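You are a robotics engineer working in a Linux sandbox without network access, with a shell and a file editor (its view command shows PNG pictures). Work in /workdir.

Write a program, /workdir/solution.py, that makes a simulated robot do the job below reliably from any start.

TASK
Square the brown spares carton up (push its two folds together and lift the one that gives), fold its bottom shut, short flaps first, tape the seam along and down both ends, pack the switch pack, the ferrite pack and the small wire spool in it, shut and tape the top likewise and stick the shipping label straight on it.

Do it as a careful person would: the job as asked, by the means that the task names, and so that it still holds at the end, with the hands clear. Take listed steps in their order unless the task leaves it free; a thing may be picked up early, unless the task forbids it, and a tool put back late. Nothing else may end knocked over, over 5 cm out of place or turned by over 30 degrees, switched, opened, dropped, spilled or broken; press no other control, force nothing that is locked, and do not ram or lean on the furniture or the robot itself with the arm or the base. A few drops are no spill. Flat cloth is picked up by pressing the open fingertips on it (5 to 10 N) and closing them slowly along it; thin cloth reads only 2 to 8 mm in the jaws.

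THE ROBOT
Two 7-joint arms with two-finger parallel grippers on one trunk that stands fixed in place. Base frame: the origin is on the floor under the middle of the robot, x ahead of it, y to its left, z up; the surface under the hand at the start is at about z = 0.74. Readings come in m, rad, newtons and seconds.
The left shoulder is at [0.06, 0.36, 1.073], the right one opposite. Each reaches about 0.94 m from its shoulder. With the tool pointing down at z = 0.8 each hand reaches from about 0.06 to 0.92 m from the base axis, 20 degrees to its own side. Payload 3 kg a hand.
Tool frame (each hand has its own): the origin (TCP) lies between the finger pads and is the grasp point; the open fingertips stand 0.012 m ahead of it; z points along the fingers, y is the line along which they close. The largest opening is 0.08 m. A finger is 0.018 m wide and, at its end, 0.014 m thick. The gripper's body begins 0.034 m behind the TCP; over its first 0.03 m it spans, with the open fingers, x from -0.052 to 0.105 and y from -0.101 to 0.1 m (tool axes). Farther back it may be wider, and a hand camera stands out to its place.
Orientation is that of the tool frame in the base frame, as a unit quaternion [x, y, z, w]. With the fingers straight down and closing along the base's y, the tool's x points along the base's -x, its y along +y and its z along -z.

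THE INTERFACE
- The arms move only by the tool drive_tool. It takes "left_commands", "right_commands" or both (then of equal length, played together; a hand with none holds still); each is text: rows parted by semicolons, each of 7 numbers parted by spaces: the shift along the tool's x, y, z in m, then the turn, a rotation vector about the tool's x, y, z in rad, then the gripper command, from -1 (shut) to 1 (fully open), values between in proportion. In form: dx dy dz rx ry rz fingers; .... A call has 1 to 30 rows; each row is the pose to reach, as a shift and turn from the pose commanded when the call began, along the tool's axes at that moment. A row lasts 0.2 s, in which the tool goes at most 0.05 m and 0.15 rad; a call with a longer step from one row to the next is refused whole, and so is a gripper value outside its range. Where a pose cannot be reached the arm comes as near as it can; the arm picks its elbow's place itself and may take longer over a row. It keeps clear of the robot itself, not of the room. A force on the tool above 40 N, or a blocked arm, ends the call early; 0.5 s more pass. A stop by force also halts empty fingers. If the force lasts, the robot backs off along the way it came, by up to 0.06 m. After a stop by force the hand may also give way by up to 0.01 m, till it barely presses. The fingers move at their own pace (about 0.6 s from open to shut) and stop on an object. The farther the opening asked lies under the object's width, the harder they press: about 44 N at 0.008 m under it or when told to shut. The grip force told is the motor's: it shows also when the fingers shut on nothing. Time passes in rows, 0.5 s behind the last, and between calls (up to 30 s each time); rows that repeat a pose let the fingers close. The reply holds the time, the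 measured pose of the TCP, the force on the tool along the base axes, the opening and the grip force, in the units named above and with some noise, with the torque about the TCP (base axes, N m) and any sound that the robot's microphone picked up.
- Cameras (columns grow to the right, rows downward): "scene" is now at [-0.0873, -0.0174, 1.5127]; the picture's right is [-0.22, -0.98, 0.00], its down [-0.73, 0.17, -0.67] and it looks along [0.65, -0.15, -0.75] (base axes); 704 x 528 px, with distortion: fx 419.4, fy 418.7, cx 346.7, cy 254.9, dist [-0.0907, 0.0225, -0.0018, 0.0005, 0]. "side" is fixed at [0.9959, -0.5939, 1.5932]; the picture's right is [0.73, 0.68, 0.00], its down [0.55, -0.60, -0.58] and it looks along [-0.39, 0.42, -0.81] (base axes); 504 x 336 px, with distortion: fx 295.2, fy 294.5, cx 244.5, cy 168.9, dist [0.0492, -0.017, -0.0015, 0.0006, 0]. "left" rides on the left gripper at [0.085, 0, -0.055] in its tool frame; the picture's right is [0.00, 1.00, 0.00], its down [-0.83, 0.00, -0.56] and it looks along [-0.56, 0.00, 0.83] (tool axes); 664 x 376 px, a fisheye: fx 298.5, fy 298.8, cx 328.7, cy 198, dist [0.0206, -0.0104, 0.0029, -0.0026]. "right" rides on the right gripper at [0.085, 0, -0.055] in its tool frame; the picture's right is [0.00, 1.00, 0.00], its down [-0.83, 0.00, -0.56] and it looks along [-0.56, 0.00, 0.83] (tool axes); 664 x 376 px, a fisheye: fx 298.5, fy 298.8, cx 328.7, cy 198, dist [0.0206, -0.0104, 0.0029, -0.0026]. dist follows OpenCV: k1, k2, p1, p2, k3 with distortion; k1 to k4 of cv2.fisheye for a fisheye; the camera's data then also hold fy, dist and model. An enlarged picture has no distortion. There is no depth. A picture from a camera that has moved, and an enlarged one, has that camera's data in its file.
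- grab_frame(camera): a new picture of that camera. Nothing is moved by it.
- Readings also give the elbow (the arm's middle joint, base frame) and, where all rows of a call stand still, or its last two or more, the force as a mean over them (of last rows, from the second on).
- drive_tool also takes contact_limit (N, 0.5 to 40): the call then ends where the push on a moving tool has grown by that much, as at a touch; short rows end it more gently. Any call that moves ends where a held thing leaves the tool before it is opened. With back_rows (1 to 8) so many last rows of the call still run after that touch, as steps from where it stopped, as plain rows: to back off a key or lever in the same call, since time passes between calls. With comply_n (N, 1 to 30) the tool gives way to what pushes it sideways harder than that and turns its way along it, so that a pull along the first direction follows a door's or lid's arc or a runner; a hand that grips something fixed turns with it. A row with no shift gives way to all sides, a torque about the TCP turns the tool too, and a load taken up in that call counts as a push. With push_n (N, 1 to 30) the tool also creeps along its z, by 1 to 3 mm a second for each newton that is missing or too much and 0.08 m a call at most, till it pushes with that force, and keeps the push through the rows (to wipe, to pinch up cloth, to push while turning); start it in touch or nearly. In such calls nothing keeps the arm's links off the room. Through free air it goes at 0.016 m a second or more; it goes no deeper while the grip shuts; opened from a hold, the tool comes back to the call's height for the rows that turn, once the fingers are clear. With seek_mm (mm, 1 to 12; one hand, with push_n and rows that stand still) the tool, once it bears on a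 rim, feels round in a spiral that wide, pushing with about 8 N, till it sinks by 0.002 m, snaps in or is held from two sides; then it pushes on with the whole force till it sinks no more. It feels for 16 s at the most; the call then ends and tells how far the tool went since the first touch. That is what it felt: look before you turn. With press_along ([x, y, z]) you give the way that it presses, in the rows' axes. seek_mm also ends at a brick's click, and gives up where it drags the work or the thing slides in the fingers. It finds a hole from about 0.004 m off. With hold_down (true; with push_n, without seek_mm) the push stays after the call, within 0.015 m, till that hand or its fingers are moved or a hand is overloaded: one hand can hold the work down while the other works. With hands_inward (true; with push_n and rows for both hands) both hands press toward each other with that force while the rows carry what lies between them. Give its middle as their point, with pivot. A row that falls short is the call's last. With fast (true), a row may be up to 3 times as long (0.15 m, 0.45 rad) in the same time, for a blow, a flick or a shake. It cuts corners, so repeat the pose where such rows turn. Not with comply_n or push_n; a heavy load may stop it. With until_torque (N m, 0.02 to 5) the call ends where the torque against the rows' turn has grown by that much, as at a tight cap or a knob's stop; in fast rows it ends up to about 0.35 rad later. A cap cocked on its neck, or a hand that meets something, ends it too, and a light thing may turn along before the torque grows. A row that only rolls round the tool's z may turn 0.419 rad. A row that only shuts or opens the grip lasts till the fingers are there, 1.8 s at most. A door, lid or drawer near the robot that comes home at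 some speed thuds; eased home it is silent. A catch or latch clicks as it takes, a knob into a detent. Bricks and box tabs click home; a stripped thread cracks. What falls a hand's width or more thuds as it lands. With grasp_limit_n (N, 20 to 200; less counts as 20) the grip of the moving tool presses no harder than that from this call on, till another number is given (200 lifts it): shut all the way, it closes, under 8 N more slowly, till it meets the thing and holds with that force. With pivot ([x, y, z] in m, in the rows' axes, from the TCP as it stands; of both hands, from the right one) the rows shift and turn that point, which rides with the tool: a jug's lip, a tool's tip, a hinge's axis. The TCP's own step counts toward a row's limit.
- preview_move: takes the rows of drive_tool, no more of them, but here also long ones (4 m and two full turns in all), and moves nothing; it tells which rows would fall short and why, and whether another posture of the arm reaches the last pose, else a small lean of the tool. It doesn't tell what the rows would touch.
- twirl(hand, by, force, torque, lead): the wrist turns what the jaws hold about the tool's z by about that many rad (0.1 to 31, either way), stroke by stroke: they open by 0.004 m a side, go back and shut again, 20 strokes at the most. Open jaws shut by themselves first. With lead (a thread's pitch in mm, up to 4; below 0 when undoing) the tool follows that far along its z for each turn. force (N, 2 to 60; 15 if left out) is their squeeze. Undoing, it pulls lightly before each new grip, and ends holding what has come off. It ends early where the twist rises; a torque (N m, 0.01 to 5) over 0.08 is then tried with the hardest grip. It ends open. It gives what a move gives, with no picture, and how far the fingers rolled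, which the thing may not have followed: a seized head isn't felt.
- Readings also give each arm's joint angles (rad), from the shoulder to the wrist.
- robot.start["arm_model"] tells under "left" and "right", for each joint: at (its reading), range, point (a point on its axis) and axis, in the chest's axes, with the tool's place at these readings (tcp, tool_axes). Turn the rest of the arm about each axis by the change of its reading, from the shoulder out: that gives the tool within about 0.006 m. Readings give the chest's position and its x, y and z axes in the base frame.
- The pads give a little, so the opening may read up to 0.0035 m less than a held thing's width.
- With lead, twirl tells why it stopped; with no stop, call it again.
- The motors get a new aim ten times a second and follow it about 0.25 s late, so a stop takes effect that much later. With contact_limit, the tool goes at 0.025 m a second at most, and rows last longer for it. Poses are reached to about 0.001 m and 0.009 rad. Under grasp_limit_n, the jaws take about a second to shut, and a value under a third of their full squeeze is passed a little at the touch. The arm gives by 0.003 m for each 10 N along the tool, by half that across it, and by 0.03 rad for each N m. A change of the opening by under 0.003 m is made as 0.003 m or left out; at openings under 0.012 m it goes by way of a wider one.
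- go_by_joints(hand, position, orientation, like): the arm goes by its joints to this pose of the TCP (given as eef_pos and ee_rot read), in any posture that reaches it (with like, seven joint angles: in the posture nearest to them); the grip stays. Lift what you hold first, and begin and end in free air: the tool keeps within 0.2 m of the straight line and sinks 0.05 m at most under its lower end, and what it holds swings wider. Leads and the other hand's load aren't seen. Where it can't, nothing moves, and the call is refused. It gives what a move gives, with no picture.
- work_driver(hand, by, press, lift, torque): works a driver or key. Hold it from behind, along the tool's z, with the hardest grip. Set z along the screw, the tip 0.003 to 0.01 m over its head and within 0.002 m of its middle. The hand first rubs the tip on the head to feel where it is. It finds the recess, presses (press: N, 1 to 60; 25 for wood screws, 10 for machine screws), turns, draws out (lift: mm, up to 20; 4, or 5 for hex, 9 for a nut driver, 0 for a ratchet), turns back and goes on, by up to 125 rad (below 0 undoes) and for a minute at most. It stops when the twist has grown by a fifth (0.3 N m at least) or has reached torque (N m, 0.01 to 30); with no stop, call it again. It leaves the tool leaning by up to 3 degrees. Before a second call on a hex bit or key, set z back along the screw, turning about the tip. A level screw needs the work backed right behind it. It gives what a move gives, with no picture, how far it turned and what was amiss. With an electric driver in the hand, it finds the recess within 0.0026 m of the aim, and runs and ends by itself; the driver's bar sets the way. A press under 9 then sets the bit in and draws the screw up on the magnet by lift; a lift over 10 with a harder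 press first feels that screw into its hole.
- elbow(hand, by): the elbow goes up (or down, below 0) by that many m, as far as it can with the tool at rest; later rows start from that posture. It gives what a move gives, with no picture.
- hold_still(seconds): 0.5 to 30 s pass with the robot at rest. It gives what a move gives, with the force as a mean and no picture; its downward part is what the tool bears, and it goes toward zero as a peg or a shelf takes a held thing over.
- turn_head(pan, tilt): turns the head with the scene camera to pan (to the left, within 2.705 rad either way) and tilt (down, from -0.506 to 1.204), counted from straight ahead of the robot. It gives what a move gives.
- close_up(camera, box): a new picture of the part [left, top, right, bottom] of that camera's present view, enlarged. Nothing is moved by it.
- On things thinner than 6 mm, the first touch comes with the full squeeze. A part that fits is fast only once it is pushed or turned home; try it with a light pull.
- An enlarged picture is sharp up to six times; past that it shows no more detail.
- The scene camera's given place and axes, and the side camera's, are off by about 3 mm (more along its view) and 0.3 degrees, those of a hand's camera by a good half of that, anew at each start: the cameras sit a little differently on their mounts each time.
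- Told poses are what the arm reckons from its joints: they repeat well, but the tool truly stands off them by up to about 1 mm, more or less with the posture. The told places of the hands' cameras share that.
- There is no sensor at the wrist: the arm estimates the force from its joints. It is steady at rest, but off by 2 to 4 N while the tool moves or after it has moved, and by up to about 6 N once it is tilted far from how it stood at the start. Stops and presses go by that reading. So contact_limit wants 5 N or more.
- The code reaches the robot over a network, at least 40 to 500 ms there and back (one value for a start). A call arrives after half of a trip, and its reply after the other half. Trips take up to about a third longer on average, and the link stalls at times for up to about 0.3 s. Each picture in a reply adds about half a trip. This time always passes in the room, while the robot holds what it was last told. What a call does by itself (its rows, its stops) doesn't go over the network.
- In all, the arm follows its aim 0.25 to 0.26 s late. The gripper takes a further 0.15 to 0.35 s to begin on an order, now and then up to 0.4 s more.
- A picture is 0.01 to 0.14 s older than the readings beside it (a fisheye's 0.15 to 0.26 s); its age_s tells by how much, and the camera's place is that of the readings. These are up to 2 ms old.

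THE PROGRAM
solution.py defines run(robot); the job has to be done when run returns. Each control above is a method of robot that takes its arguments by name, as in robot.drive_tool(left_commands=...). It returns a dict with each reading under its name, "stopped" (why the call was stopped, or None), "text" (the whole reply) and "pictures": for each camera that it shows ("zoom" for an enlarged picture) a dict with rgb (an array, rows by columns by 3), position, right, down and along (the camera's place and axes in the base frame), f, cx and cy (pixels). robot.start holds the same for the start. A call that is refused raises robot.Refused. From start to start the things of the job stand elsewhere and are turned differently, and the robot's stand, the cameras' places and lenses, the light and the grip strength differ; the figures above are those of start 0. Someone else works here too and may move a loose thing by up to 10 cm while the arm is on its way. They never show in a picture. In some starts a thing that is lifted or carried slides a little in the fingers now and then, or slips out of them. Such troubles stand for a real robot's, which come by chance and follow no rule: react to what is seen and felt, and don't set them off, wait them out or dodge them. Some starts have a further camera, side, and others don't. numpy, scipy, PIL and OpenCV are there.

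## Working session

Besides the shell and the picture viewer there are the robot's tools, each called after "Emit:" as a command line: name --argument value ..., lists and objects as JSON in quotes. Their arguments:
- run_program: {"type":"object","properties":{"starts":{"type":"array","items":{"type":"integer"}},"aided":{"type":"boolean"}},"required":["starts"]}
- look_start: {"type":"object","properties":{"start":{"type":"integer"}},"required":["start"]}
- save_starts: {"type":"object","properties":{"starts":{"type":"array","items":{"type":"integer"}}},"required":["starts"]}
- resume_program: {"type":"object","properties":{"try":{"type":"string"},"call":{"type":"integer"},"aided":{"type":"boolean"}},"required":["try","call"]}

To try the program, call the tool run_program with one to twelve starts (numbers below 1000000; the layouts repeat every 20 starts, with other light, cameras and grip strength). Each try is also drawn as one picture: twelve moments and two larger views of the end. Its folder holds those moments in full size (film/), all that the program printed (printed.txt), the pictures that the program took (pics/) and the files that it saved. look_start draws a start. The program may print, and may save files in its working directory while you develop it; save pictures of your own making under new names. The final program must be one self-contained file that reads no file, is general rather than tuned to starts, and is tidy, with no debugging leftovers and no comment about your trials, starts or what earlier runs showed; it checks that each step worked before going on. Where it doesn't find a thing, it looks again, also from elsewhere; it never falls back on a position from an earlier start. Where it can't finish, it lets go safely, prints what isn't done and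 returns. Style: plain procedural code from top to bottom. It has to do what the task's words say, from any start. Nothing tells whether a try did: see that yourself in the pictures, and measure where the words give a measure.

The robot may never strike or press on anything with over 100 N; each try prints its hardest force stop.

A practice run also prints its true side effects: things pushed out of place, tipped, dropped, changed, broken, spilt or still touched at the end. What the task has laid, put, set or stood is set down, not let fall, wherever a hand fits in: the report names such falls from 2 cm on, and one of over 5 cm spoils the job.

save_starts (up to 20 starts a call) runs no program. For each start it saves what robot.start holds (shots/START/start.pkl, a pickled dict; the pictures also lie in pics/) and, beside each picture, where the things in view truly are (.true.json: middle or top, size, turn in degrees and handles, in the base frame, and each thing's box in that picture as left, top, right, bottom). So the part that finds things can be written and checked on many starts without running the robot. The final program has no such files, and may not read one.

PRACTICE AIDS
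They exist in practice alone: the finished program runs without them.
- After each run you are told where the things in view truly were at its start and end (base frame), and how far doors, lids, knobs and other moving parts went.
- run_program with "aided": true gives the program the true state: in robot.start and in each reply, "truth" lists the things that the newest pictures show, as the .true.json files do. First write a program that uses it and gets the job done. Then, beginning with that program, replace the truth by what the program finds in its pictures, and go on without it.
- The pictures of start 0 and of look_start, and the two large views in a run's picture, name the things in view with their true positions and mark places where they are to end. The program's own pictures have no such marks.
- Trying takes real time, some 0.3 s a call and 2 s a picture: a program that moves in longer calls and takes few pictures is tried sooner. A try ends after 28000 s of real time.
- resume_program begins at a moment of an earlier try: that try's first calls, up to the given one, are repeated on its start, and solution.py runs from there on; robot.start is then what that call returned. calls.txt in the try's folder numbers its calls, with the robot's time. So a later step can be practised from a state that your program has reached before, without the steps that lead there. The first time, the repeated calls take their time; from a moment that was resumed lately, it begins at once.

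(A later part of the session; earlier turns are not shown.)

```bash
cd /workdir/dev && cat p2_vision.py
```

```text
# ---------------------------------------------------------------- seeing
#
# A thing is a set of slabs (a centre and three half edges each) that follow from its values: x, y, turn, and
# for the carton its shear and flap angles. It is found by laying its outline on the colour edges in pictures.

BROWN, ORANGE, RED = vec(1, 0, -1), vec(0.7, -0.7, 0), vec(0.7, -1.4, 0.7)
BLUE, WHITE = vec(-1, 0, 1), vec(0.4, 0.4, 0.4)


def pixels(picture, points):
    """The columns and rows in which the points show; far outside for points out of view."""
    x, y, z = np.moveaxis((points - picture['position']) @ np.array([picture[k] for k in ('right', 'down', 'along')]).T, -1, 0)
    off = np.hypot(x, y) + 1e-9
    angle, k = np.arctan2(off, z), picture['dist']
    if picture['model'] == 'fisheye':
        scale = angle * np.polyval([*k[::-1], 1], angle ** 2) / off
        x, y, shown = x * scale, y * scale, angle < 1.08
    else:
        x, y, shown = x / z, y / z, angle < 1
        r2 = x * x + y * y
        scale = np.polyval([k[4], k[1], k[0], 1], r2)
        x, y = x * scale + 2 * k[2] * x * y + k[3] * (r2 + 2 * x * x), y * scale + k[2] * (r2 + 2 * y * y) + 2 * k[3] * x * y
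    return np.float32(np.where(shown, [picture['cx'] + picture['f'] * x, picture['cy'] + picture['fy'] * y], -9999))


def pictures_of(*cameras):
    """New pictures, each with the logarithm of its colours; that is NaN where an arm is in the way."""
    pictures = [dict(call('grab_frame', camera=camera)['pictures'][camera], name=camera) for camera in cameras]
    for picture in pictures:
        picture['log'] = np.log(cv2.GaussianBlur(picture['rgb'].astype(np.float32), (0, 0), 0.7) + 8)
        for hand in set(HANDS) - {picture['name']}:
            centres = arm_balls(hand, reading(hand, 'joint angles')[None])[0]
            sizes = picture['f'] * BALLS[:, 4] / np.linalg.norm(centres - picture['position'], axis=1)
            for (column, row), size in zip(pixels(picture, centres).T, sizes):
                cv2.circle(picture['log'], (int(column), int(row)), int(size), [np.nan] * 3, -1)
    return pictures


def tint_at(picture, colour, points):
    """How strongly the picture shows the colour at the points; NaN where it does not show them."""
    return cv2.remap(picture['log'] @ np.float32(colour), *pixels(picture, points), cv2.INTER_LINEAR, borderValue=np.nan)


def block(centre, size, turn=0):
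    return [centre, *(rot(Z, turn) * size / 2).T]


def disc(centre, radius, height):
    return [block(centre, vec(2 * radius * 0.99, 2 * radius * 0.2, height), turn) for turn in np.arange(0, 180, 22.5)]


def on_table(slabs, values):
    slabs = np.array(slabs) @ rot(Z, values[2]).T
    slabs[:, 0] += (values[0], values[1], TABLE)
    return slabs


def carton_slabs(shear, upper, lower):
    """The carton about the middle of its walls; upper holds the angles of the near, far, left and right flap."""
    s, c = sincos(shear)
    slabs = []
    for (across, along, out, half), angle in zip([(-0.11 * X, 0.075 * vec(c, s, 0), vec(-s, c, 0), 0.042),
                                                  (0.11 * X, 0.075 * vec(c, s, 0), vec(s, -c, 0), 0.042),
                                                  (0.075 * vec(c, s, 0), 0.11 * X, Y, 0.0455),
                                                  (-0.075 * vec(c, s, 0), 0.11 * X, -Y, 0.0455)], upper):
        middle = across + SKIN * out
        slabs.append([middle, along, SKIN * out, half * Z])
        for end, (sf, cf) in ((Z, sincos(angle)), (-Z, sincos(lower))):
            tip = (cf * end - sf * out) * FLAP / 2
            slabs.append([middle + half * end + tip, along * 0.985, SKIN * (cf * out + sf * end), tip])
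    return np.array(slabs)


def lying_carton(values):
    s, c = sincos(values[3])
    slabs = carton_slabs(values[3], [0] * 4, 0) @ np.array([-Y, Z, -X])
    slabs[:, 0] += (0, -0.075 * c, 0.075 * s + 2 * SKIN)
    return on_table(slabs, values)


def standing_carton(values):
    slabs = carton_slabs(values[3], values[4:], 0 if box['rim'] == HIGH_RIM else 90)
    slabs[:, 0, 2] += box['rim'] - 0.0455
    return on_table(slabs, values)


def edge_marks(slabs):
    """Places along all edges: the slab's number, the edge's axis, and the shares of the slab's four vectors."""
    marks = []
    for number, axis in itertools.product(range(len(slabs)), range(3)):
        count = int(np.linalg.norm(slabs[number, 1 + axis]) / 0.004)
        for share, a, b in itertools.product((2 * np.arange(count) + 1) / max(count, 1) - 1, (-1, 1), (-1, 1)):
            marks.append((number, axis, 1, *np.roll((share, a, b), axis)))
    marks = np.array(marks)
    return marks[:, 0].astype(int), marks[:, 1].astype(int), marks[:, 2:]


def rigid(slabs, colour, plain=(), **facts):
    """A form in which a thing may lie; its plain slabs hide others and show no edge of their own."""
    return dict(facts, shape=lambda values: on_table([*slabs, *plain], values), colour=colour, marks=edge_marks(np.array(slabs)))


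def pack_forms(colour, length, width, height):
    """A pack flat or on its side, showing by its top alone or as a whole."""
    return [rigid([block((size[2] - deep / 2) * Z, vec(*size[:2], deep))], colour, size=size)
            for size in (vec(length, width, height), vec(length, height, width)) for deep in (0.001, size[2])]


def gun_form(roll, pitch, height):
    """The tape gun, rolled about its handle; in its own axes x runs from handle to roller and z away from the plate."""
    handle = [block(vec(-0.0875, -0.017, 0), size) for size in (vec(0.131, 0.022, 0.024), vec(0.131, 0.012, 0.034))]
    plate = [[vec(0.0125, -0.003, -0.028), vec(0.0525, -0.004, 0), 0.031 * Y, 0.001 * Z],
             [vec(0.08, -0.014, -0.028), vec(0.0375, -0.0365, 0), vec(0.022, -0.003, 0), 0.001 * Z]]
    axes = rot(Y, pitch) @ rot(X, roll)
    slabs = np.array(handle + disc(vec(0.037, 0.009, 0), 0.054, 0.048) + plate) @ axes.T
    slabs[:, 0, 2] += height
    return rigid(slabs[:-2], BROWN, slabs[-2:], roll=roll, axes=axes, height=height)


LYING = dict(shape=lying_carton, colour=BROWN, marks=edge_marks(carton_slabs(90, [0] * 4, 0)))
STANDING = dict(LYING, shape=standing_carton)
FORMS = {'switch pack': pack_forms(WHITE, 0.1, 0.052, 0.034),
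         'ferrite pack': pack_forms(BLUE, 0.09, 0.05, 0.032),
         'small wire spool': [rigid(disc(0.031 * Z, 0.027, 0.002), WHITE, size=vec(0.054, 0.054, 0.032)),
                              rigid(np.array(disc(0.027 * Y, 0.023, 0.028)) @ rot(X, 90).T, RED, size=vec(0.054, 0.032, 0.054))],
         'shipping label': [rigid([block(0.075 * Z, vec(0.1, 0.07, 0.001))], WHITE / 2.5)],
         'stuck label': [rigid([block((LOW_RIM + SKIN) * Z, vec(0.1, 0.07, 0.001))], BLUE)],
         'tape gun': [gun_form(0, 0, 0.029), gun_form(180, -6, 0.028), gun_form(90, -6.8, 0.046), gun_form(-90, -20.8, 0.049)]}
FLAT_GUN = FORMS['tape gun'][0]


def marked(slabs, marks):
    return np.einsum('ij,ijk->ik', marks[2], slabs[marks[0]])


def covered(slabs, eye, points):
    """Whether the lines of sight through the points meet a slab."""
    inverse = np.linalg.inv(slabs[:, 1:])
    origin, ray = (eye - slabs[:, :1]) @ inverse, (points - eye) @ inverse + 1e-12
    a, b = (-1 - origin) / ray, (1 - origin) / ray
    return (np.minimum(a, b).max(2) < np.maximum(a, b).min(2)).any(0)


def outline(slabs, marks, eye):
    """The marks that lie on the thing's outline as seen from the eye: their numbers, places and outward normals."""
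    points = marked(slabs, marks)
    normals = np.cross(slabs[marks[0], 1 + marks[1]], points - eye)
    normals /= np.linalg.norm(normals, axis=1, keepdims=True) + 1e-12
    sides = sum(covered(slabs, eye, points + step * normals) * -np.sign(step) for step in (-0.005, -0.0008, 0.0008, 0.007))
    chosen = np.flatnonzero(abs(sides) == 2)
    return chosen, points[chosen], normals[chosen] * np.sign(sides[chosen, None])


def search(form, pictures, guess, span, turns):
    """The values at which the outline matches best, within span of the guess and at the given turns."""
    step, best = max(0.008, span / 25), (-np.inf, guess)
    shifts = np.array([(x, y, 0) for x, y in itertools.product(np.arange(-span, span + 1e-6, step), repeat=2)])
    for turn in turns:
        values, score = guess + turn * np.eye(len(guess))[2], 0
        for picture in pictures:
            _, points, normals = (a[::1 + len(a) // 60] for a in outline(form['shape'](values), form['marks'], picture['position']))
            inner, outer = (tint_at(picture, form['colour'], points + side * 0.8 * step * normals + shifts[:, None]) for side in (-1, 1))
            score = score + np.nan_to_num(np.interp(inner - outer, [-0.1, 0.3, 1.3, 1.7], [-0.1, 0.3, 0.3, 0.1]), nan=0.05).mean(1)
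        if score.max() > best[0]:
            best = score.max(), values + np.r_[shifts[score.argmax(), :2], np.zeros(len(guess) - 2)]
    return best[1]


def fit(form, pictures, guess, spread):
    """Refines the values and the cameras' small offsets; also gives the share of the outline that is matched."""
    shape, colour, marks, count = form['shape'], form['colour'], form['marks'], len(guess)
    doubt = np.r_[spread, np.repeat([0.008 if p['name'] == 'scene' else 0.0018 for p in pictures], 3)]
    state_of_fit = np.zeros(len(doubt))
    for span in (0.02, 0.014, 0.009, 0.006, 0.004, 0.004):
        values, offsets = guess + (state_of_fit * doubt)[:count], (state_of_fit * doubt)[count:].reshape(-1, 3)
        slabs, rows, misses, shown = shape(values), [], [], 0
        slopes = np.stack([marked(shape(values + 0.01 * d) - slabs, marks) * 100 for d in np.diag(spread)], 1)
        for number, (picture, offset) in enumerate(zip(pictures, offsets)):
            chosen, points, normals = outline(slabs, marks, picture['position'])
            if not len(chosen):
                continue
            steps = np.linspace(-span, span, 41)
            across = (points + offset)[:, None] + steps[:, None] * normals[:, None]
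            width = max(span / 6, 0.003 if picture['name'] == 'scene' else 0.001) * normals[:, None]
            drop = tint_at(picture, colour, across - width) - tint_at(picture, colour, across + width)
            shown += np.isfinite(drop[:, 20]).sum()
            drop = np.nan_to_num(drop)
            peak = (np.minimum(drop, 0.35) + 0.2 * drop - 0.1 * (steps / span) ** 2).argmax(1)
            good = (drop[np.arange(len(peak)), peak] > 0.15) & (abs(peak - 20) < 20)
            row = np.zeros((len(peak), len(doubt)))
            row[:, :count] = np.einsum('ijk,ik->ij', slopes[chosen], normals)
            row[:, count + 3 * number:count + 3 * number + 3] = normals * doubt[count + 3 * number]
            rows.append(row[good])
            misses.append(steps[peak[good]])
        if not rows:
            return guess, 0.0
        rows, misses, change = np.vstack(rows), np.concatenate(misses), 0 * state_of_fit
        for tolerance in span * vec(1, 0.5, 0.3, 0.25, 0.25):
            weighted = rows.T / (1 + ((misses - rows @ change) / tolerance) ** 2) ** 2 / 0.003 ** 2
            change = np.linalg.solve(weighted @ rows + np.eye(len(doubt)), weighted @ misses - state_of_fit)
        state_of_fit = state_of_fit + change
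    return guess + (state_of_fit * doubt)[:count], (abs(misses - rows @ change) < 0.002).sum() / max(shown, 20)


def look_for(choices, spread, cameras, span, turns, enough):
    """Fits each pair of a form and a guess, the likeliest first, and searches around them if none fits well enough."""
    state['pictures'] = pictures = pictures_of(*cameras)
    fits = [(*fit(form, pictures, guess, spread[:len(guess)]), form) for form, guess in choices]
    for form, guess in choices:
        if max(match for _, match, _ in fits) < enough:
            fits.append((*fit(form, pictures, search(form, pictures, guess, span, turns), spread[:len(guess)]), form))
    fits.sort(key=lambda result: result[1] + 0.1 * (result[2] is choices[0][0]))
    trace(pictures, fits)
    return fits[-1]


def face(point):
    ahead = point - vec(-0.1, 0, 1.5)
    call('turn_head', pan=float(np.arctan2(ahead[1], ahead[0])), tilt=float(np.arctan2(-ahead[2], np.hypot(*ahead[:2]))))


def find(name, choices, span, turns):
    """Looks for a thing from the head, then with the hands out of the way, then also from a hand over its place."""
    guess = choices[0][1]
    hand = 'left' if guess[1] > -0.15 else 'right'
    for cameras, least in ((['scene'], 0.8), (['scene'], 0.7), (['scene', hand], 0.55)):
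        if hand in cameras:
            bring({hand: [(vec(np.clip(guess[0], 0.4, 0.55), guess[1], 1.1), lean(SIDE[hand] * Y))]}, {hand: 1})
        values, match, form = look_for(choices, vec(0.02, 0.02, 10, 8, 8, 8, 8, 8), cameras, span, turns, 0.88)
        if match > least:
            room[name], lies[name] = values, form
            return
        clear_away(*HANDS)
        face(vec(*guess[:2], TABLE))
    raise RuntimeError('the %s was not found' % name)


def see_near(name, hand):
    """Looks at a thing from the hand over it; gives how far it lies from where it was thought to."""
    choices = [(form, room[name]) for form in sorted(FORMS[name], key=lambda form: form is not lies[name])]
    values, match, form = look_for(choices, vec(0.02, 0.02, 10), [hand], 0.11, range(-45, 46, 9), 0.66)
    check(match > 0.58, 'the %s is not where it was' % name)
    shift = np.linalg.norm((values - room[name])[:2])
    room[name], lies[name] = values, form
    return shift


def box_values():
    return vec(*box['foot'][:2], bearing(box['axes'][:, 0]), box['shear'], *box['flaps'])


def put_box(values):
    box.update(foot=vec(*values[:2], TABLE), axes=rot(Z, values[2]), shear=values[3])


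def see_lying(*shears, from_above=True):
    """Looks at the flat or opened carton; gives how far it lies from where it was thought to."""
    if from_above:
        bring({hand: [lookout(hand, 0, 0.17 * SIDE[hand] - 0.075, 0.26)] for hand in HANDS}, dict.fromkeys(HANDS, 1))
    before = box['foot']
    values, match, _ = look_for([(LYING, np.r_[box_values()[:3], shear]) for shear in shears],
                                vec(0.02, 0.02, 5, max(shears) / 4), HANDS + ('scene',), 0.14, range(-30, 31, 6), 0.75)
    check(match > 0.5, 'the carton was not seen lying')
    put_box(values)
    return np.linalg.norm(box['foot'] - before)


def see_standing(hands=HANDS, doubt=(3, 10, 10, 10, 10), others=(), **expected):
    """Looks down on the standing carton from its sides and from the head; others are further ways its flaps may stand."""
    box.update(expected)
    if hands:
        bring({hand: [lookout(hand, 0, 0.12 * SIDE[hand], box['rim'] + 0.19)] for hand in hands}, dict.fromkeys(hands, 1))
    choices = [(STANDING, np.r_[box_values()[:4], flaps]) for flaps in (box['flaps'], *others)]
    values, match, _ = look_for(choices, vec(0.02, 0.02, 5, *doubt), (hands or HANDS) + ('scene',), 0.14, range(-30, 31, 10), 0.65)
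    check(match > 0.5, 'the carton was not seen standing')
    put_box(values)
    box['flaps'] = values[4:]


def tape_is_whole():
    """Looks in from both ends at the seam and the end walls; all along, the tape shows redder than the card beside it."""
    def views(end):
        return {hand: [placed((vec(0.13 * end * SIDE[hand], 0.03 * SIDE[hand], box['rim'] + 0.07), lean(end * SIDE[hand] * X, 10)))]
                for hand in HANDS}

    end, = easiest(views, [(-1,), (1,)])
    bring(views(end), dict.fromkeys(HANDS, 1))
    see_standing((), (3, 2, 2, 4, 4), flaps=[90] * 4)
    across = np.outer([-0.04, -0.012, 0.012, 0.04], box['axes'][:, 1] + box['axes'][:, 0] / np.tan(np.radians(box['shear'])))
    path = [(u, SKIN) for u in np.arange(0, 0.11, 0.02)] + [(HALF_LENGTH + SKIN, -down) for down in (0.014, 0.033, 0.052)]
    tints = np.array([tint_at(picture, ORANGE, np.array([on_box(end * SIDE[hand] * u, 0, box['rim'] + z) + across for u, z in path]))
                      for hand, picture in zip(HANDS, state['pictures'])]) @ vec(-0.5, 0.5, 0.5, -0.5)
    note('tape %s' % np.round(tints.ravel() * 100), False)
    return not (tints < -1).any()


def see_inside(name):
    """Where along the carton the latest pictures show the thing's colour in it, if they do."""
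    colour, level, least = {'switch pack': (BLUE, -0.3, 60), 'ferrite pack': (BLUE, 0.3, 40), 'small wire spool': (RED, 0.3, 4)}[name]
    grid = np.stack(np.meshgrid(np.arange(-0.1, 0.101, 0.004), np.arange(-0.064, 0.065, 0.004), [0.04]), -1)[:, :, 0]
    shown = np.zeros(grid.shape[:2], bool)
    for picture in state['pictures']:
        eye = (picture['position'] - box['foot']) @ box['axes']
        at_rim = grid + (eye - grid) * (LOW_RIM - 0.04) / (eye[2] - 0.04)
        shown |= (tint_at(picture, colour, grid @ box['axes'].T + box['foot']) > level) & (abs(at_rim[..., :2]) < (0.104, 0.07)).all(-1)
    note('inside %s %d' % (name, shown.sum()), False)
    return grid[shown, 0].mean() if shown.sum() >= least else None


def see_handle():
    """The tilt of the gun's handle in the jaws and the depth of its middle, from how wide it shows in the hand's camera."""
    picture, = pictures_of('right')
    (point, axes), width = pose_of('right'), 0.022 if reading('right', 'width') < 0.028 else 0.034
    eye = (picture['position'] - point) @ axes
    middles, steps = np.array([(x, 0, -0.022) for x in np.arange(0.012, 0.07, 0.002)]), np.arange(0, 0.05, 0.0001)[:, None]
    spans = sum(np.cumprod(tint_at(picture, RED, (middles[:, None] + steps * way) @ axes.T + point) > 0.2, 1).sum(1) * 0.0001
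                for way in (Y, -Y))
    check(spans.min() > 0.01, 'the gun does not sit in the jaws')
    slope, depth = np.polyfit(*(eye + (middles - eye) * width / spans[:, None]).T[::2], 1)
    return -np.degrees(np.arctan(slope)), depth + 0.0235 - width / 2
```

```bash
cd /workdir/dev && sed -n 1,330p p3_job.py
```

```text
# ---------------------------------------------------------------- setting the carton up

def fingertip_at(point, normal, axes, half_span=0.0):
    """The pose in which the nearest edge of the fingertips touches a surface at the point."""
    into = axes.T @ -normal
    return point - axes @ vec(0.008 * np.tanh(4 * into[0]), half_span * np.tanh(4 * into[1]), 0.012), axes


def on_flap(out, angle, radius, along=0.0):
    """A point on the outer face of an upper flap (0 degrees: upright, 90: shut) and the face's normal."""
    s, c = sincos(angle)
    if abs(out[0]) > 0.5:
        hinge = (box['rim'] - 0.004) * Z + out * HALF_LENGTH + along * Y
    else:
        hinge = box['rim'] * Z + out * HALF_WIDTH + along * X
    normal = c * out + s * Z
    return hinge + radius * (c * Z - s * out) + SKIN * normal, normal


def together(pose_for, *values):
    return {hand: [pose_for(hand, *np.atleast_1d(v)) for v in values] for hand in HANDS}


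def joined(*goals):
    return {hand: sum((way[hand] for way in goals), []) for hand in goals[0]}


def survey():
    """Finds the carton and the tape gun, and picks a place for the work within the carton's own patch of table."""
    box.update(foot=vec(0.57, -0.15, TABLE), axes=np.eye(3), rim=HIGH_RIM, top=0.02, flaps=[0] * 4, goods={})
    room['back'] = 0.75
    find('carton', [(LYING, vec(0.57, -0.15, 0, 2))], 0.32, range(-36, 37, 6))
    put_box(room['carton'])
    x, y = box['foot'][:2]
    near = np.clip(0.54, x - 0.07, x + 0.035)
    turn = np.interp(near, [0.485, 0.53, 0.57, 0.6], [24, 21, 12, 3])
    room.update(back=x + 0.275, start=box['foot'], station=dict(foot=vec(near - 0.012, max(y - 0.07, -0.27), TABLE), axes=rot(Z, turn)))
    find('tape gun', [(FLAT_GUN, vec(x + 0.04, y - 0.38, 0))], 0.22, range(-48, 49, 8))


def slide(hand, top, axes, opening, by):
    """Draws a thing over the table with the fingertips on its top."""
    pose = fingertip_at(top, Z, axes)
    bring({hand: [up(back(pose, 0.07), 0.015), pose, shifted(pose, by)]}, {hand: opening})
    move(hand, up(pose, 0.012), step=0.02)
    move(hand, up(pose, -0.01), contact_limit=5)
    move(hand, shifted(aim(hand), by), step=0.006, push_n=8, press_along=downward(hand))
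    move(hand, up(aim(hand), 0.1))


def make_room():
    """Draws the flat carton to its own patch of table, and so far off the tape gun's roll that a hand fits between them."""
    roll = vec(*room['tape gun'][:2], TABLE) + rot(Z, room['tape gun'][2]) @ vec(0.037, 0.009, 0)
    across = box['axes'][:, 1]
    by = room['start'] + across * max(0, 0.366 + (roll - room['start']) @ across) - box['foot']
    if np.linalg.norm(by) > 0.03 or by @ across > 0.01:
        hand = 'left' if box['foot'][1] > -0.08 else 'right'
        clear_away(OTHER[hand])
        slide(hand, on_box(0, -0.075, 0.0105), box['axes'] @ lean(SIDE[hand] * Y), 0.2, by)
        see_lying(2)


def push_folds():
    """Pushes the flat carton's two folds together and lifts the right one, which gives."""
    def edge(hand, y, z, degrees):
        axes = lean(SIDE[hand] * Y, degrees)
        return placed((vec(0, y, z) - axes @ vec(-0.0088, 0, 0.012), axes))

    def beside(hand, height):
        return edge(hand, 0.121, 0.004 + height, 6) if hand == 'left' else edge(hand, -0.271, 0.008 + height, 4)

    def at(hand, angle):
        s, c = sincos(angle)
        if hand == 'left':
            return edge(hand, 0.101 + np.interp(angle, [12, 40], [0, 0.007]) + max(0, 0.034 - 0.068 * c / max(s, 0.1)), 0.004, 6)
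        return edge(hand, -0.101 - 0.15 * c - np.interp(angle, [12, 40], [0, 0.006]), 0.003 + 0.15 * s, 4)

    bring(joined(together(beside, 0.06, 0), together(at, 2, 45, 93)), {'left': -1, 'right': -1})
    check(see_lying(2, from_above=False) < 0.012, 'the carton has been moved')
    go(together(beside, 0.03, 0), step=0.015)
    go(together(at, 2), step=0.004)
    box['top'] = 0.15
    play(together(at, *np.arange(3, 31, 1.5), *range(33, 94, 3), *range(88, 54, -5)))
    move('right', shifted(aim('right'), box['axes'] @ vec(0, -0.05, 0)), step=0.02)
    go({'left': [up(aim('left'), 0.2)], 'right': [up(aim('right'), 0.15)]})
    see_lying(36, 2)
    check(box['shear'] > 20, 'the carton has not opened')


def flap_pinch(hand, outward, shear, leaning):
    """The pose that holds the hand's own long flap, spread by outward, of the carton standing at that shear."""
    side = SIDE[hand]
    (s, c), (ss, cs) = sincos(outward), sincos(shear)
    point = vec(side * (HALF_WIDTH * cs - 0.085), side * (HALF_WIDTH * ss + 0.058 * s), HIGH_RIM + 0.058 * c)
    return placed((point, rot(X, -side * outward) @ lean(-side * X, leaning)))


def stand_up():
    """Takes the opened carton by a long bottom flap and stands it on its top flaps at the place for the work."""
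    shear, axes, found = box['shear'], box['axes'], dict(box)
    s, c = sincos(shear)

    def way(leaning):
        if lies['carton'] is STANDING:
            taking = [up(flap_pinch('left', 0, shear, leaning), height) for height in (0.1, 0.05, 0, 0.02, 0.04)]
        else:
            pinch = on_box(-0.0455 - 0.057, 0.085 - 0.15 * c, 0.005 + 0.15 * s)
            pitched = [axes @ rot(Y, pitch - 90) @ lean(Y, leaning) for pitch in (45, 35, 60)]
            taking = [(pinch + axes @ vec(-0.05, 0.03, 0.10), pitched[0]), (pinch + axes @ vec(-0.05, 0, 0.005), pitched[1]),
                      (pinch, pitched[1]), (pinch + vec(0.02, 0, 0.08), pitched[1]),
                      (pinch + vec(0.07, 0.03, 0.20), rot(Z, -30) @ pitched[2])]
        box.update(room['station'])
        standing = flap_pinch('left', 0, shear, leaning)
        box.update(found)
        return {'left': taking + [up(standing, 0.065), standing]}

    clear_away('right')
    *taking, standing = way(*easiest(way, [(0,), (15,), (30,)]))['left']
    bring({'left': taking + [standing]}, {'left': 0.5})
    move('left', taking[1])
    move('left', taking[2], step=0.02)
    take_hold('left', 'carton', 0.0015, 0.007)
    box['top'] = HIGH_RIM + FLAP
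    move('left', taking[3], step=0.012)
    note('lifted')
    move('left', *taking[4:], step=0.03)
    move('left', up(standing, 0.012), step=0.02)
    note('hanging')
    move('left', up(standing, -0.015), contact_limit=5)
    release('left', 0.3)
    move('left', up(standing, 0.07), step=0.02)
    box.update(room['station'], shear=min(shear + 5, 90))
    note('standing')


def square_up():
    """Holds both long flaps and bends the carton past square, so that it springs back square."""
    shear = box['shear']

    def parts(*leanings):
        def at(hand, outward, angle, away=0.0, lift=0.0):
            return up(back(flap_pinch(hand, outward, angle, leanings[hand == 'right']), away), lift)

        spread = max(0, -np.mean(box['flaps'][2:]))
        return (together(at, (25, shear, 0, 0.065), (spread, shear, 0, 0.065), (spread, shear)),
                together(at, *[(max(a, spread), shear + 0.4 * a) for a in (10, 20, 30, 40)],
                         *[(40, t) for t in np.linspace(shear + 30, 137, 7)]),
                together(at, *[(40, t) for t in range(130, 89, -10)], (30, 90), (20, 90)),
                together(at, (20, 90, 0.05), (20, 90, 0.05, 0.05)))

    coming, bending, easing, leaving = parts(*easiest(lambda *c: joined(*parts(*c)), [(30, 15), (15, 15), (15, 30), (0, 30), (30, 0)]))
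    bring(joined(coming, bending, easing, leaving), {'left': 0.4, 'right': 0.4})
    go(coming, step=0.02)
    set_grips({'left': -1, 'right': -1})
    check(min(reading(hand, 'width') for hand in HANDS) > 0.0015, 'a long flap was missed')
    note('pinched')
    go(bending, step=0.012)
    note('bent')
    go(easing, step=0.012)
    set_grips({'left': -0.3, 'right': -0.3})
    go(leaving, slack=0.1)
    see_standing(doubt=(8, 5, 5, 10, 10), shear=90, flaps=[0, 0, -20, -20])
    check(abs(box['shear'] - 90) < 7, 'the carton is not square')


def set_up():
    if state['try']:
        guess = box_values()[:3]
        find('carton', [(LYING, np.r_[guess, shear]) for shear in (2, 36)]
             + [(STANDING, np.r_[guess, shear, [0] * 4]) for shear in (42, 90)], 0.24, range(-90, 91, 10))
        put_box(room['carton'])
    if lies['carton'] is LYING:
        see_lying(box['shear'])
        if box['shear'] < 20:
            make_room()
            push_folds()
        stand_up()
    else:
        see_standing(doubt=(10, 5, 5, 15, 15), flaps=room['carton'][4:])
        off = np.linalg.norm(box['foot'] - room['station']['foot']) + np.linalg.norm(box['axes'] - room['station']['axes']) / 5
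        if off > 0.06:
            stand_up()
    see_standing(doubt=(10, 5, 5, 8, 8))
    square_up()


# ---------------------------------------------------------------- folding the flaps

def spread_long_flaps():
    """Bends both long flaps outward, so that the hands get at the short flaps and into the carton."""
    def at(hand, angle, lift=0.0):
        out = SIDE[hand] * Y
        point, normal = on_flap(out, -angle, 0.056)
        return up(placed(fingertip_at(point - 2 * SKIN * normal, -normal, lean(out, np.interp(angle, [0, 90], [22, 10])))), lift)

    if max(box['flaps'][2:]) > -40:
        bring(together(at, (-15, 0.08), -15, 45, 105, (55, 0.12)), {'left': -1, 'right': -1})
        go(together(at, -15), step=0.02)
        play(together(at, *range(-10, 106, 5), 105))
        go(together(at, 80, 55, (55, 0.12)), step=0.02)
        see_standing(flaps=[*box['flaps'][:2], -54, -54])
        check(max(box['flaps'][2:]) < -40, 'the long flaps do not stay spread')


def crease_short_flaps():
    """Pushes both short flaps shut at once, so that the carton stays put; they spring half way back."""
    def at(hand, angle, lift=0.0):
        side = SIDE[hand]
        point, normal = on_flap(-side * X, angle, np.interp(angle, [0, 80], [0.062, 0.052]))
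        return up(placed(fingertip_at(point, normal, lean(side * unit(vec(-1, 1, 0)), 35 if side > 0 else 8), 0.012)), lift)

    if min(box['flaps'][:2]) < 38:
        bring(together(at, (-15, 0.06), -15, 45, 90, (35, 0.06)), {'left': -1, 'right': -1})
        go(together(at, -15), step=0.02)
        play(together(at, *range(-10, 91, 5), 90))
        go(together(at, 75, 55, 35), step=0.015)
        go(together(at, (35, 0.06)))
        see_standing(flaps=[48, 48, *box['flaps'][2:]])
        check(min(box['flaps'][:2]) > 38, 'the short flaps are not creased')


def holder(u, v, height, yaw=0):
    """The left hand's pose with its open fingertips on the shut flaps."""
    return placed(fingertip_at(vec(u, v, box['rim'] + SKIN + height), Z, rot(Z, yaw) @ lean(Y, 45)))


def fold_long_flaps():
    """Folds the long flaps over the short ones; the left hand ends holding both of them down."""
    def at(hand, angle, out=0.0, lift=0.0):
        side = SIDE[hand]
        radius = np.interp(angle, [-50, 45, 90], [0.066, 0.056, 0.03 if side > 0 else 0.04])
        pose = fingertip_at(*on_flap(side * Y, angle, radius, -0.04 * side), lean(side * Y, 45 if side > 0 else 35))
        return placed(shifted(pose, vec(0, side * out, lift)))

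    def astride(angle, lift=0.0):
        point = on_flap(Y, angle, np.interp(angle, [50, 90], [0.066, 0.0605]))[0]
        return holder(-0.045, point[1] - 0.016, point[2] - box['rim'] - SKIN + lift, 20)

    def on_short_flaps(height):
        axes = lean(-Y, 21, -X)
        return placed((vec(0.068, -0.042, box['rim'] - 0.002 + height) - axes @ vec(0, -0.03, 0.012), axes))

    left, right = np.array(box['flaps'][2:]) - 12
    holding = [on_short_flaps(height) for height in (0.08, 0, 0, 0, 0.09) if max(left, right) < 0]
    around = [placed((vec(0.04, -0.17, box['rim'] + 0.12), lean(-Y, 35))), at('right', right, 0.03, 0.02), at('right', right, 0.015)]
    bring({'left': [at('left', left, 0.05, 0.09), at('left', left), at('left', 20)] + [at('left', 85)] * 5 + [astride(90), holder(-0.04, 0.06, 0)],
           'right': holding + around[:2] + [at('right', 85)] * 2 + around[:1]}, {'left': 1, 'right': 0.5})
    if holding:
        move('right', on_short_flaps(0.02), step=0.015)
        move('right', on_short_flaps(-0.002), step=0.01)
        note('short flaps held')
    move('left', at('left', left, 0.03, 0.01), at('left', left, 0.015), step=0.025)
    play({'left': [at('left', angle) for angle in np.linspace(left, 85, 30)]})
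    bear_down('left', 6)
    note('left flap')
    if holding:
        move('right', holding[-1])
    move('right', *around, grip=0.6, step=0.03)
    play({'right': [at('right', angle) for angle in np.linspace(right, 85, 30)]})
    bear_down('right', 10)
    note('right flap')
    move('left', *[at('left', angle) for angle in (75, 60, 45)], at('left', 40, 0, 0.01), astride(45, 0.01), step=0.015)
    play({'left': [astride(angle) for angle in np.linspace(45, 88, 16)]})
    bear_down('left', 9)
    move('right', up(aim('right'), 0.01), shifted(aim('right'), box['axes'] @ vec(0, -0.05, 0.10)))
    note('taken over')
    see_standing(('right',), (3, 2, 2, 4, 4), [[88, 88, 88, 55]], flaps=[88] * 4)
    check(min(box['flaps']) > 80, 'the long flaps are not held shut')
    box['top'] = box['rim'] + 0.01


# ---------------------------------------------------------------- the tape gun

ROLLER = vec(0.1425, -0.051, -0.001)  # in the gun's own axes
END = HALF_LENGTH + SKIN + 0.012      # the roller's axis when it touches an end wall


def gun_grasp(roll, depth, tilt=0.0):
    """The right hand's pose in the gun's axes, on the handle of a gun that lies with that roll."""
    axes = rot(X, -roll) @ tool(-Z, Y) @ rot(Y, -tilt)
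    return vec(-0.063 if roll else -0.048, -0.017, 0) - depth * axes[:, 2], axes


def with_gun(origin, axes):
    point, hand_axes = state['gun grasp']
    return origin + axes @ point, axes @ hand_axes


def gun_on_table(values, form):
    return with_gun(vec(*values[:2], TABLE + form['height']), rot(Z, values[2]) @ form['axes'])


def gun_at(u, height, tilt, v=0.0):
    """The hand's pose with the roller at that height over the rim; the handle leans toward the robot by tilt."""
    s, c = sincos(tilt)
    axes = np.stack([s * X - c * Z, c * X + s * Z, -Y], 1)
    return placed(with_gun(vec(u, v, box['rim'] + height) - axes @ ROLLER, axes))


def hover(name, hand, grasp):
    """Looks at a thing from above and again from close by, following it if it has been moved meanwhile."""
    for _ in range(3):
        see_near(name, hand)
        move(hand, up(grasp(), 0.06))
        if see_near(name, hand) < 0.008:
            return
        move(hand, up(grasp(), 0.12))
    raise RuntimeError('the %s does not lie still' % name)


def lift_gun(onward):
    """Takes the gun by its handle as it lies, in a posture that suits the way that follows."""
    def grasp():
        return gun_on_table(room['tape gun'], form)

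    form = lies['tape gun']
    state['gun grasp'] = gun_grasp(form['roll'], -0.007 if form['roll'] else -0.0124)
    bring({'right': [up(grasp(), 0.12), grasp(), up(grasp(), 0.2)] + onward()}, {'right': 0.4})
    hover('tape gun', 'right', grasp)
    check(lies['tape gun'] is form, 'the tape gun lies another way')
    room.setdefault('gun home', room['tape gun'])
    move('right', up(grasp(), 0.04), step=0.02)
    come_to('right', grasp())
    take_hold('right', 'tape gun', 0.018, 0.037)
    move('right', up(grasp(), 0.03), step=0.01)
    move('right', up(grasp(), 0.2), step=0.03)
```

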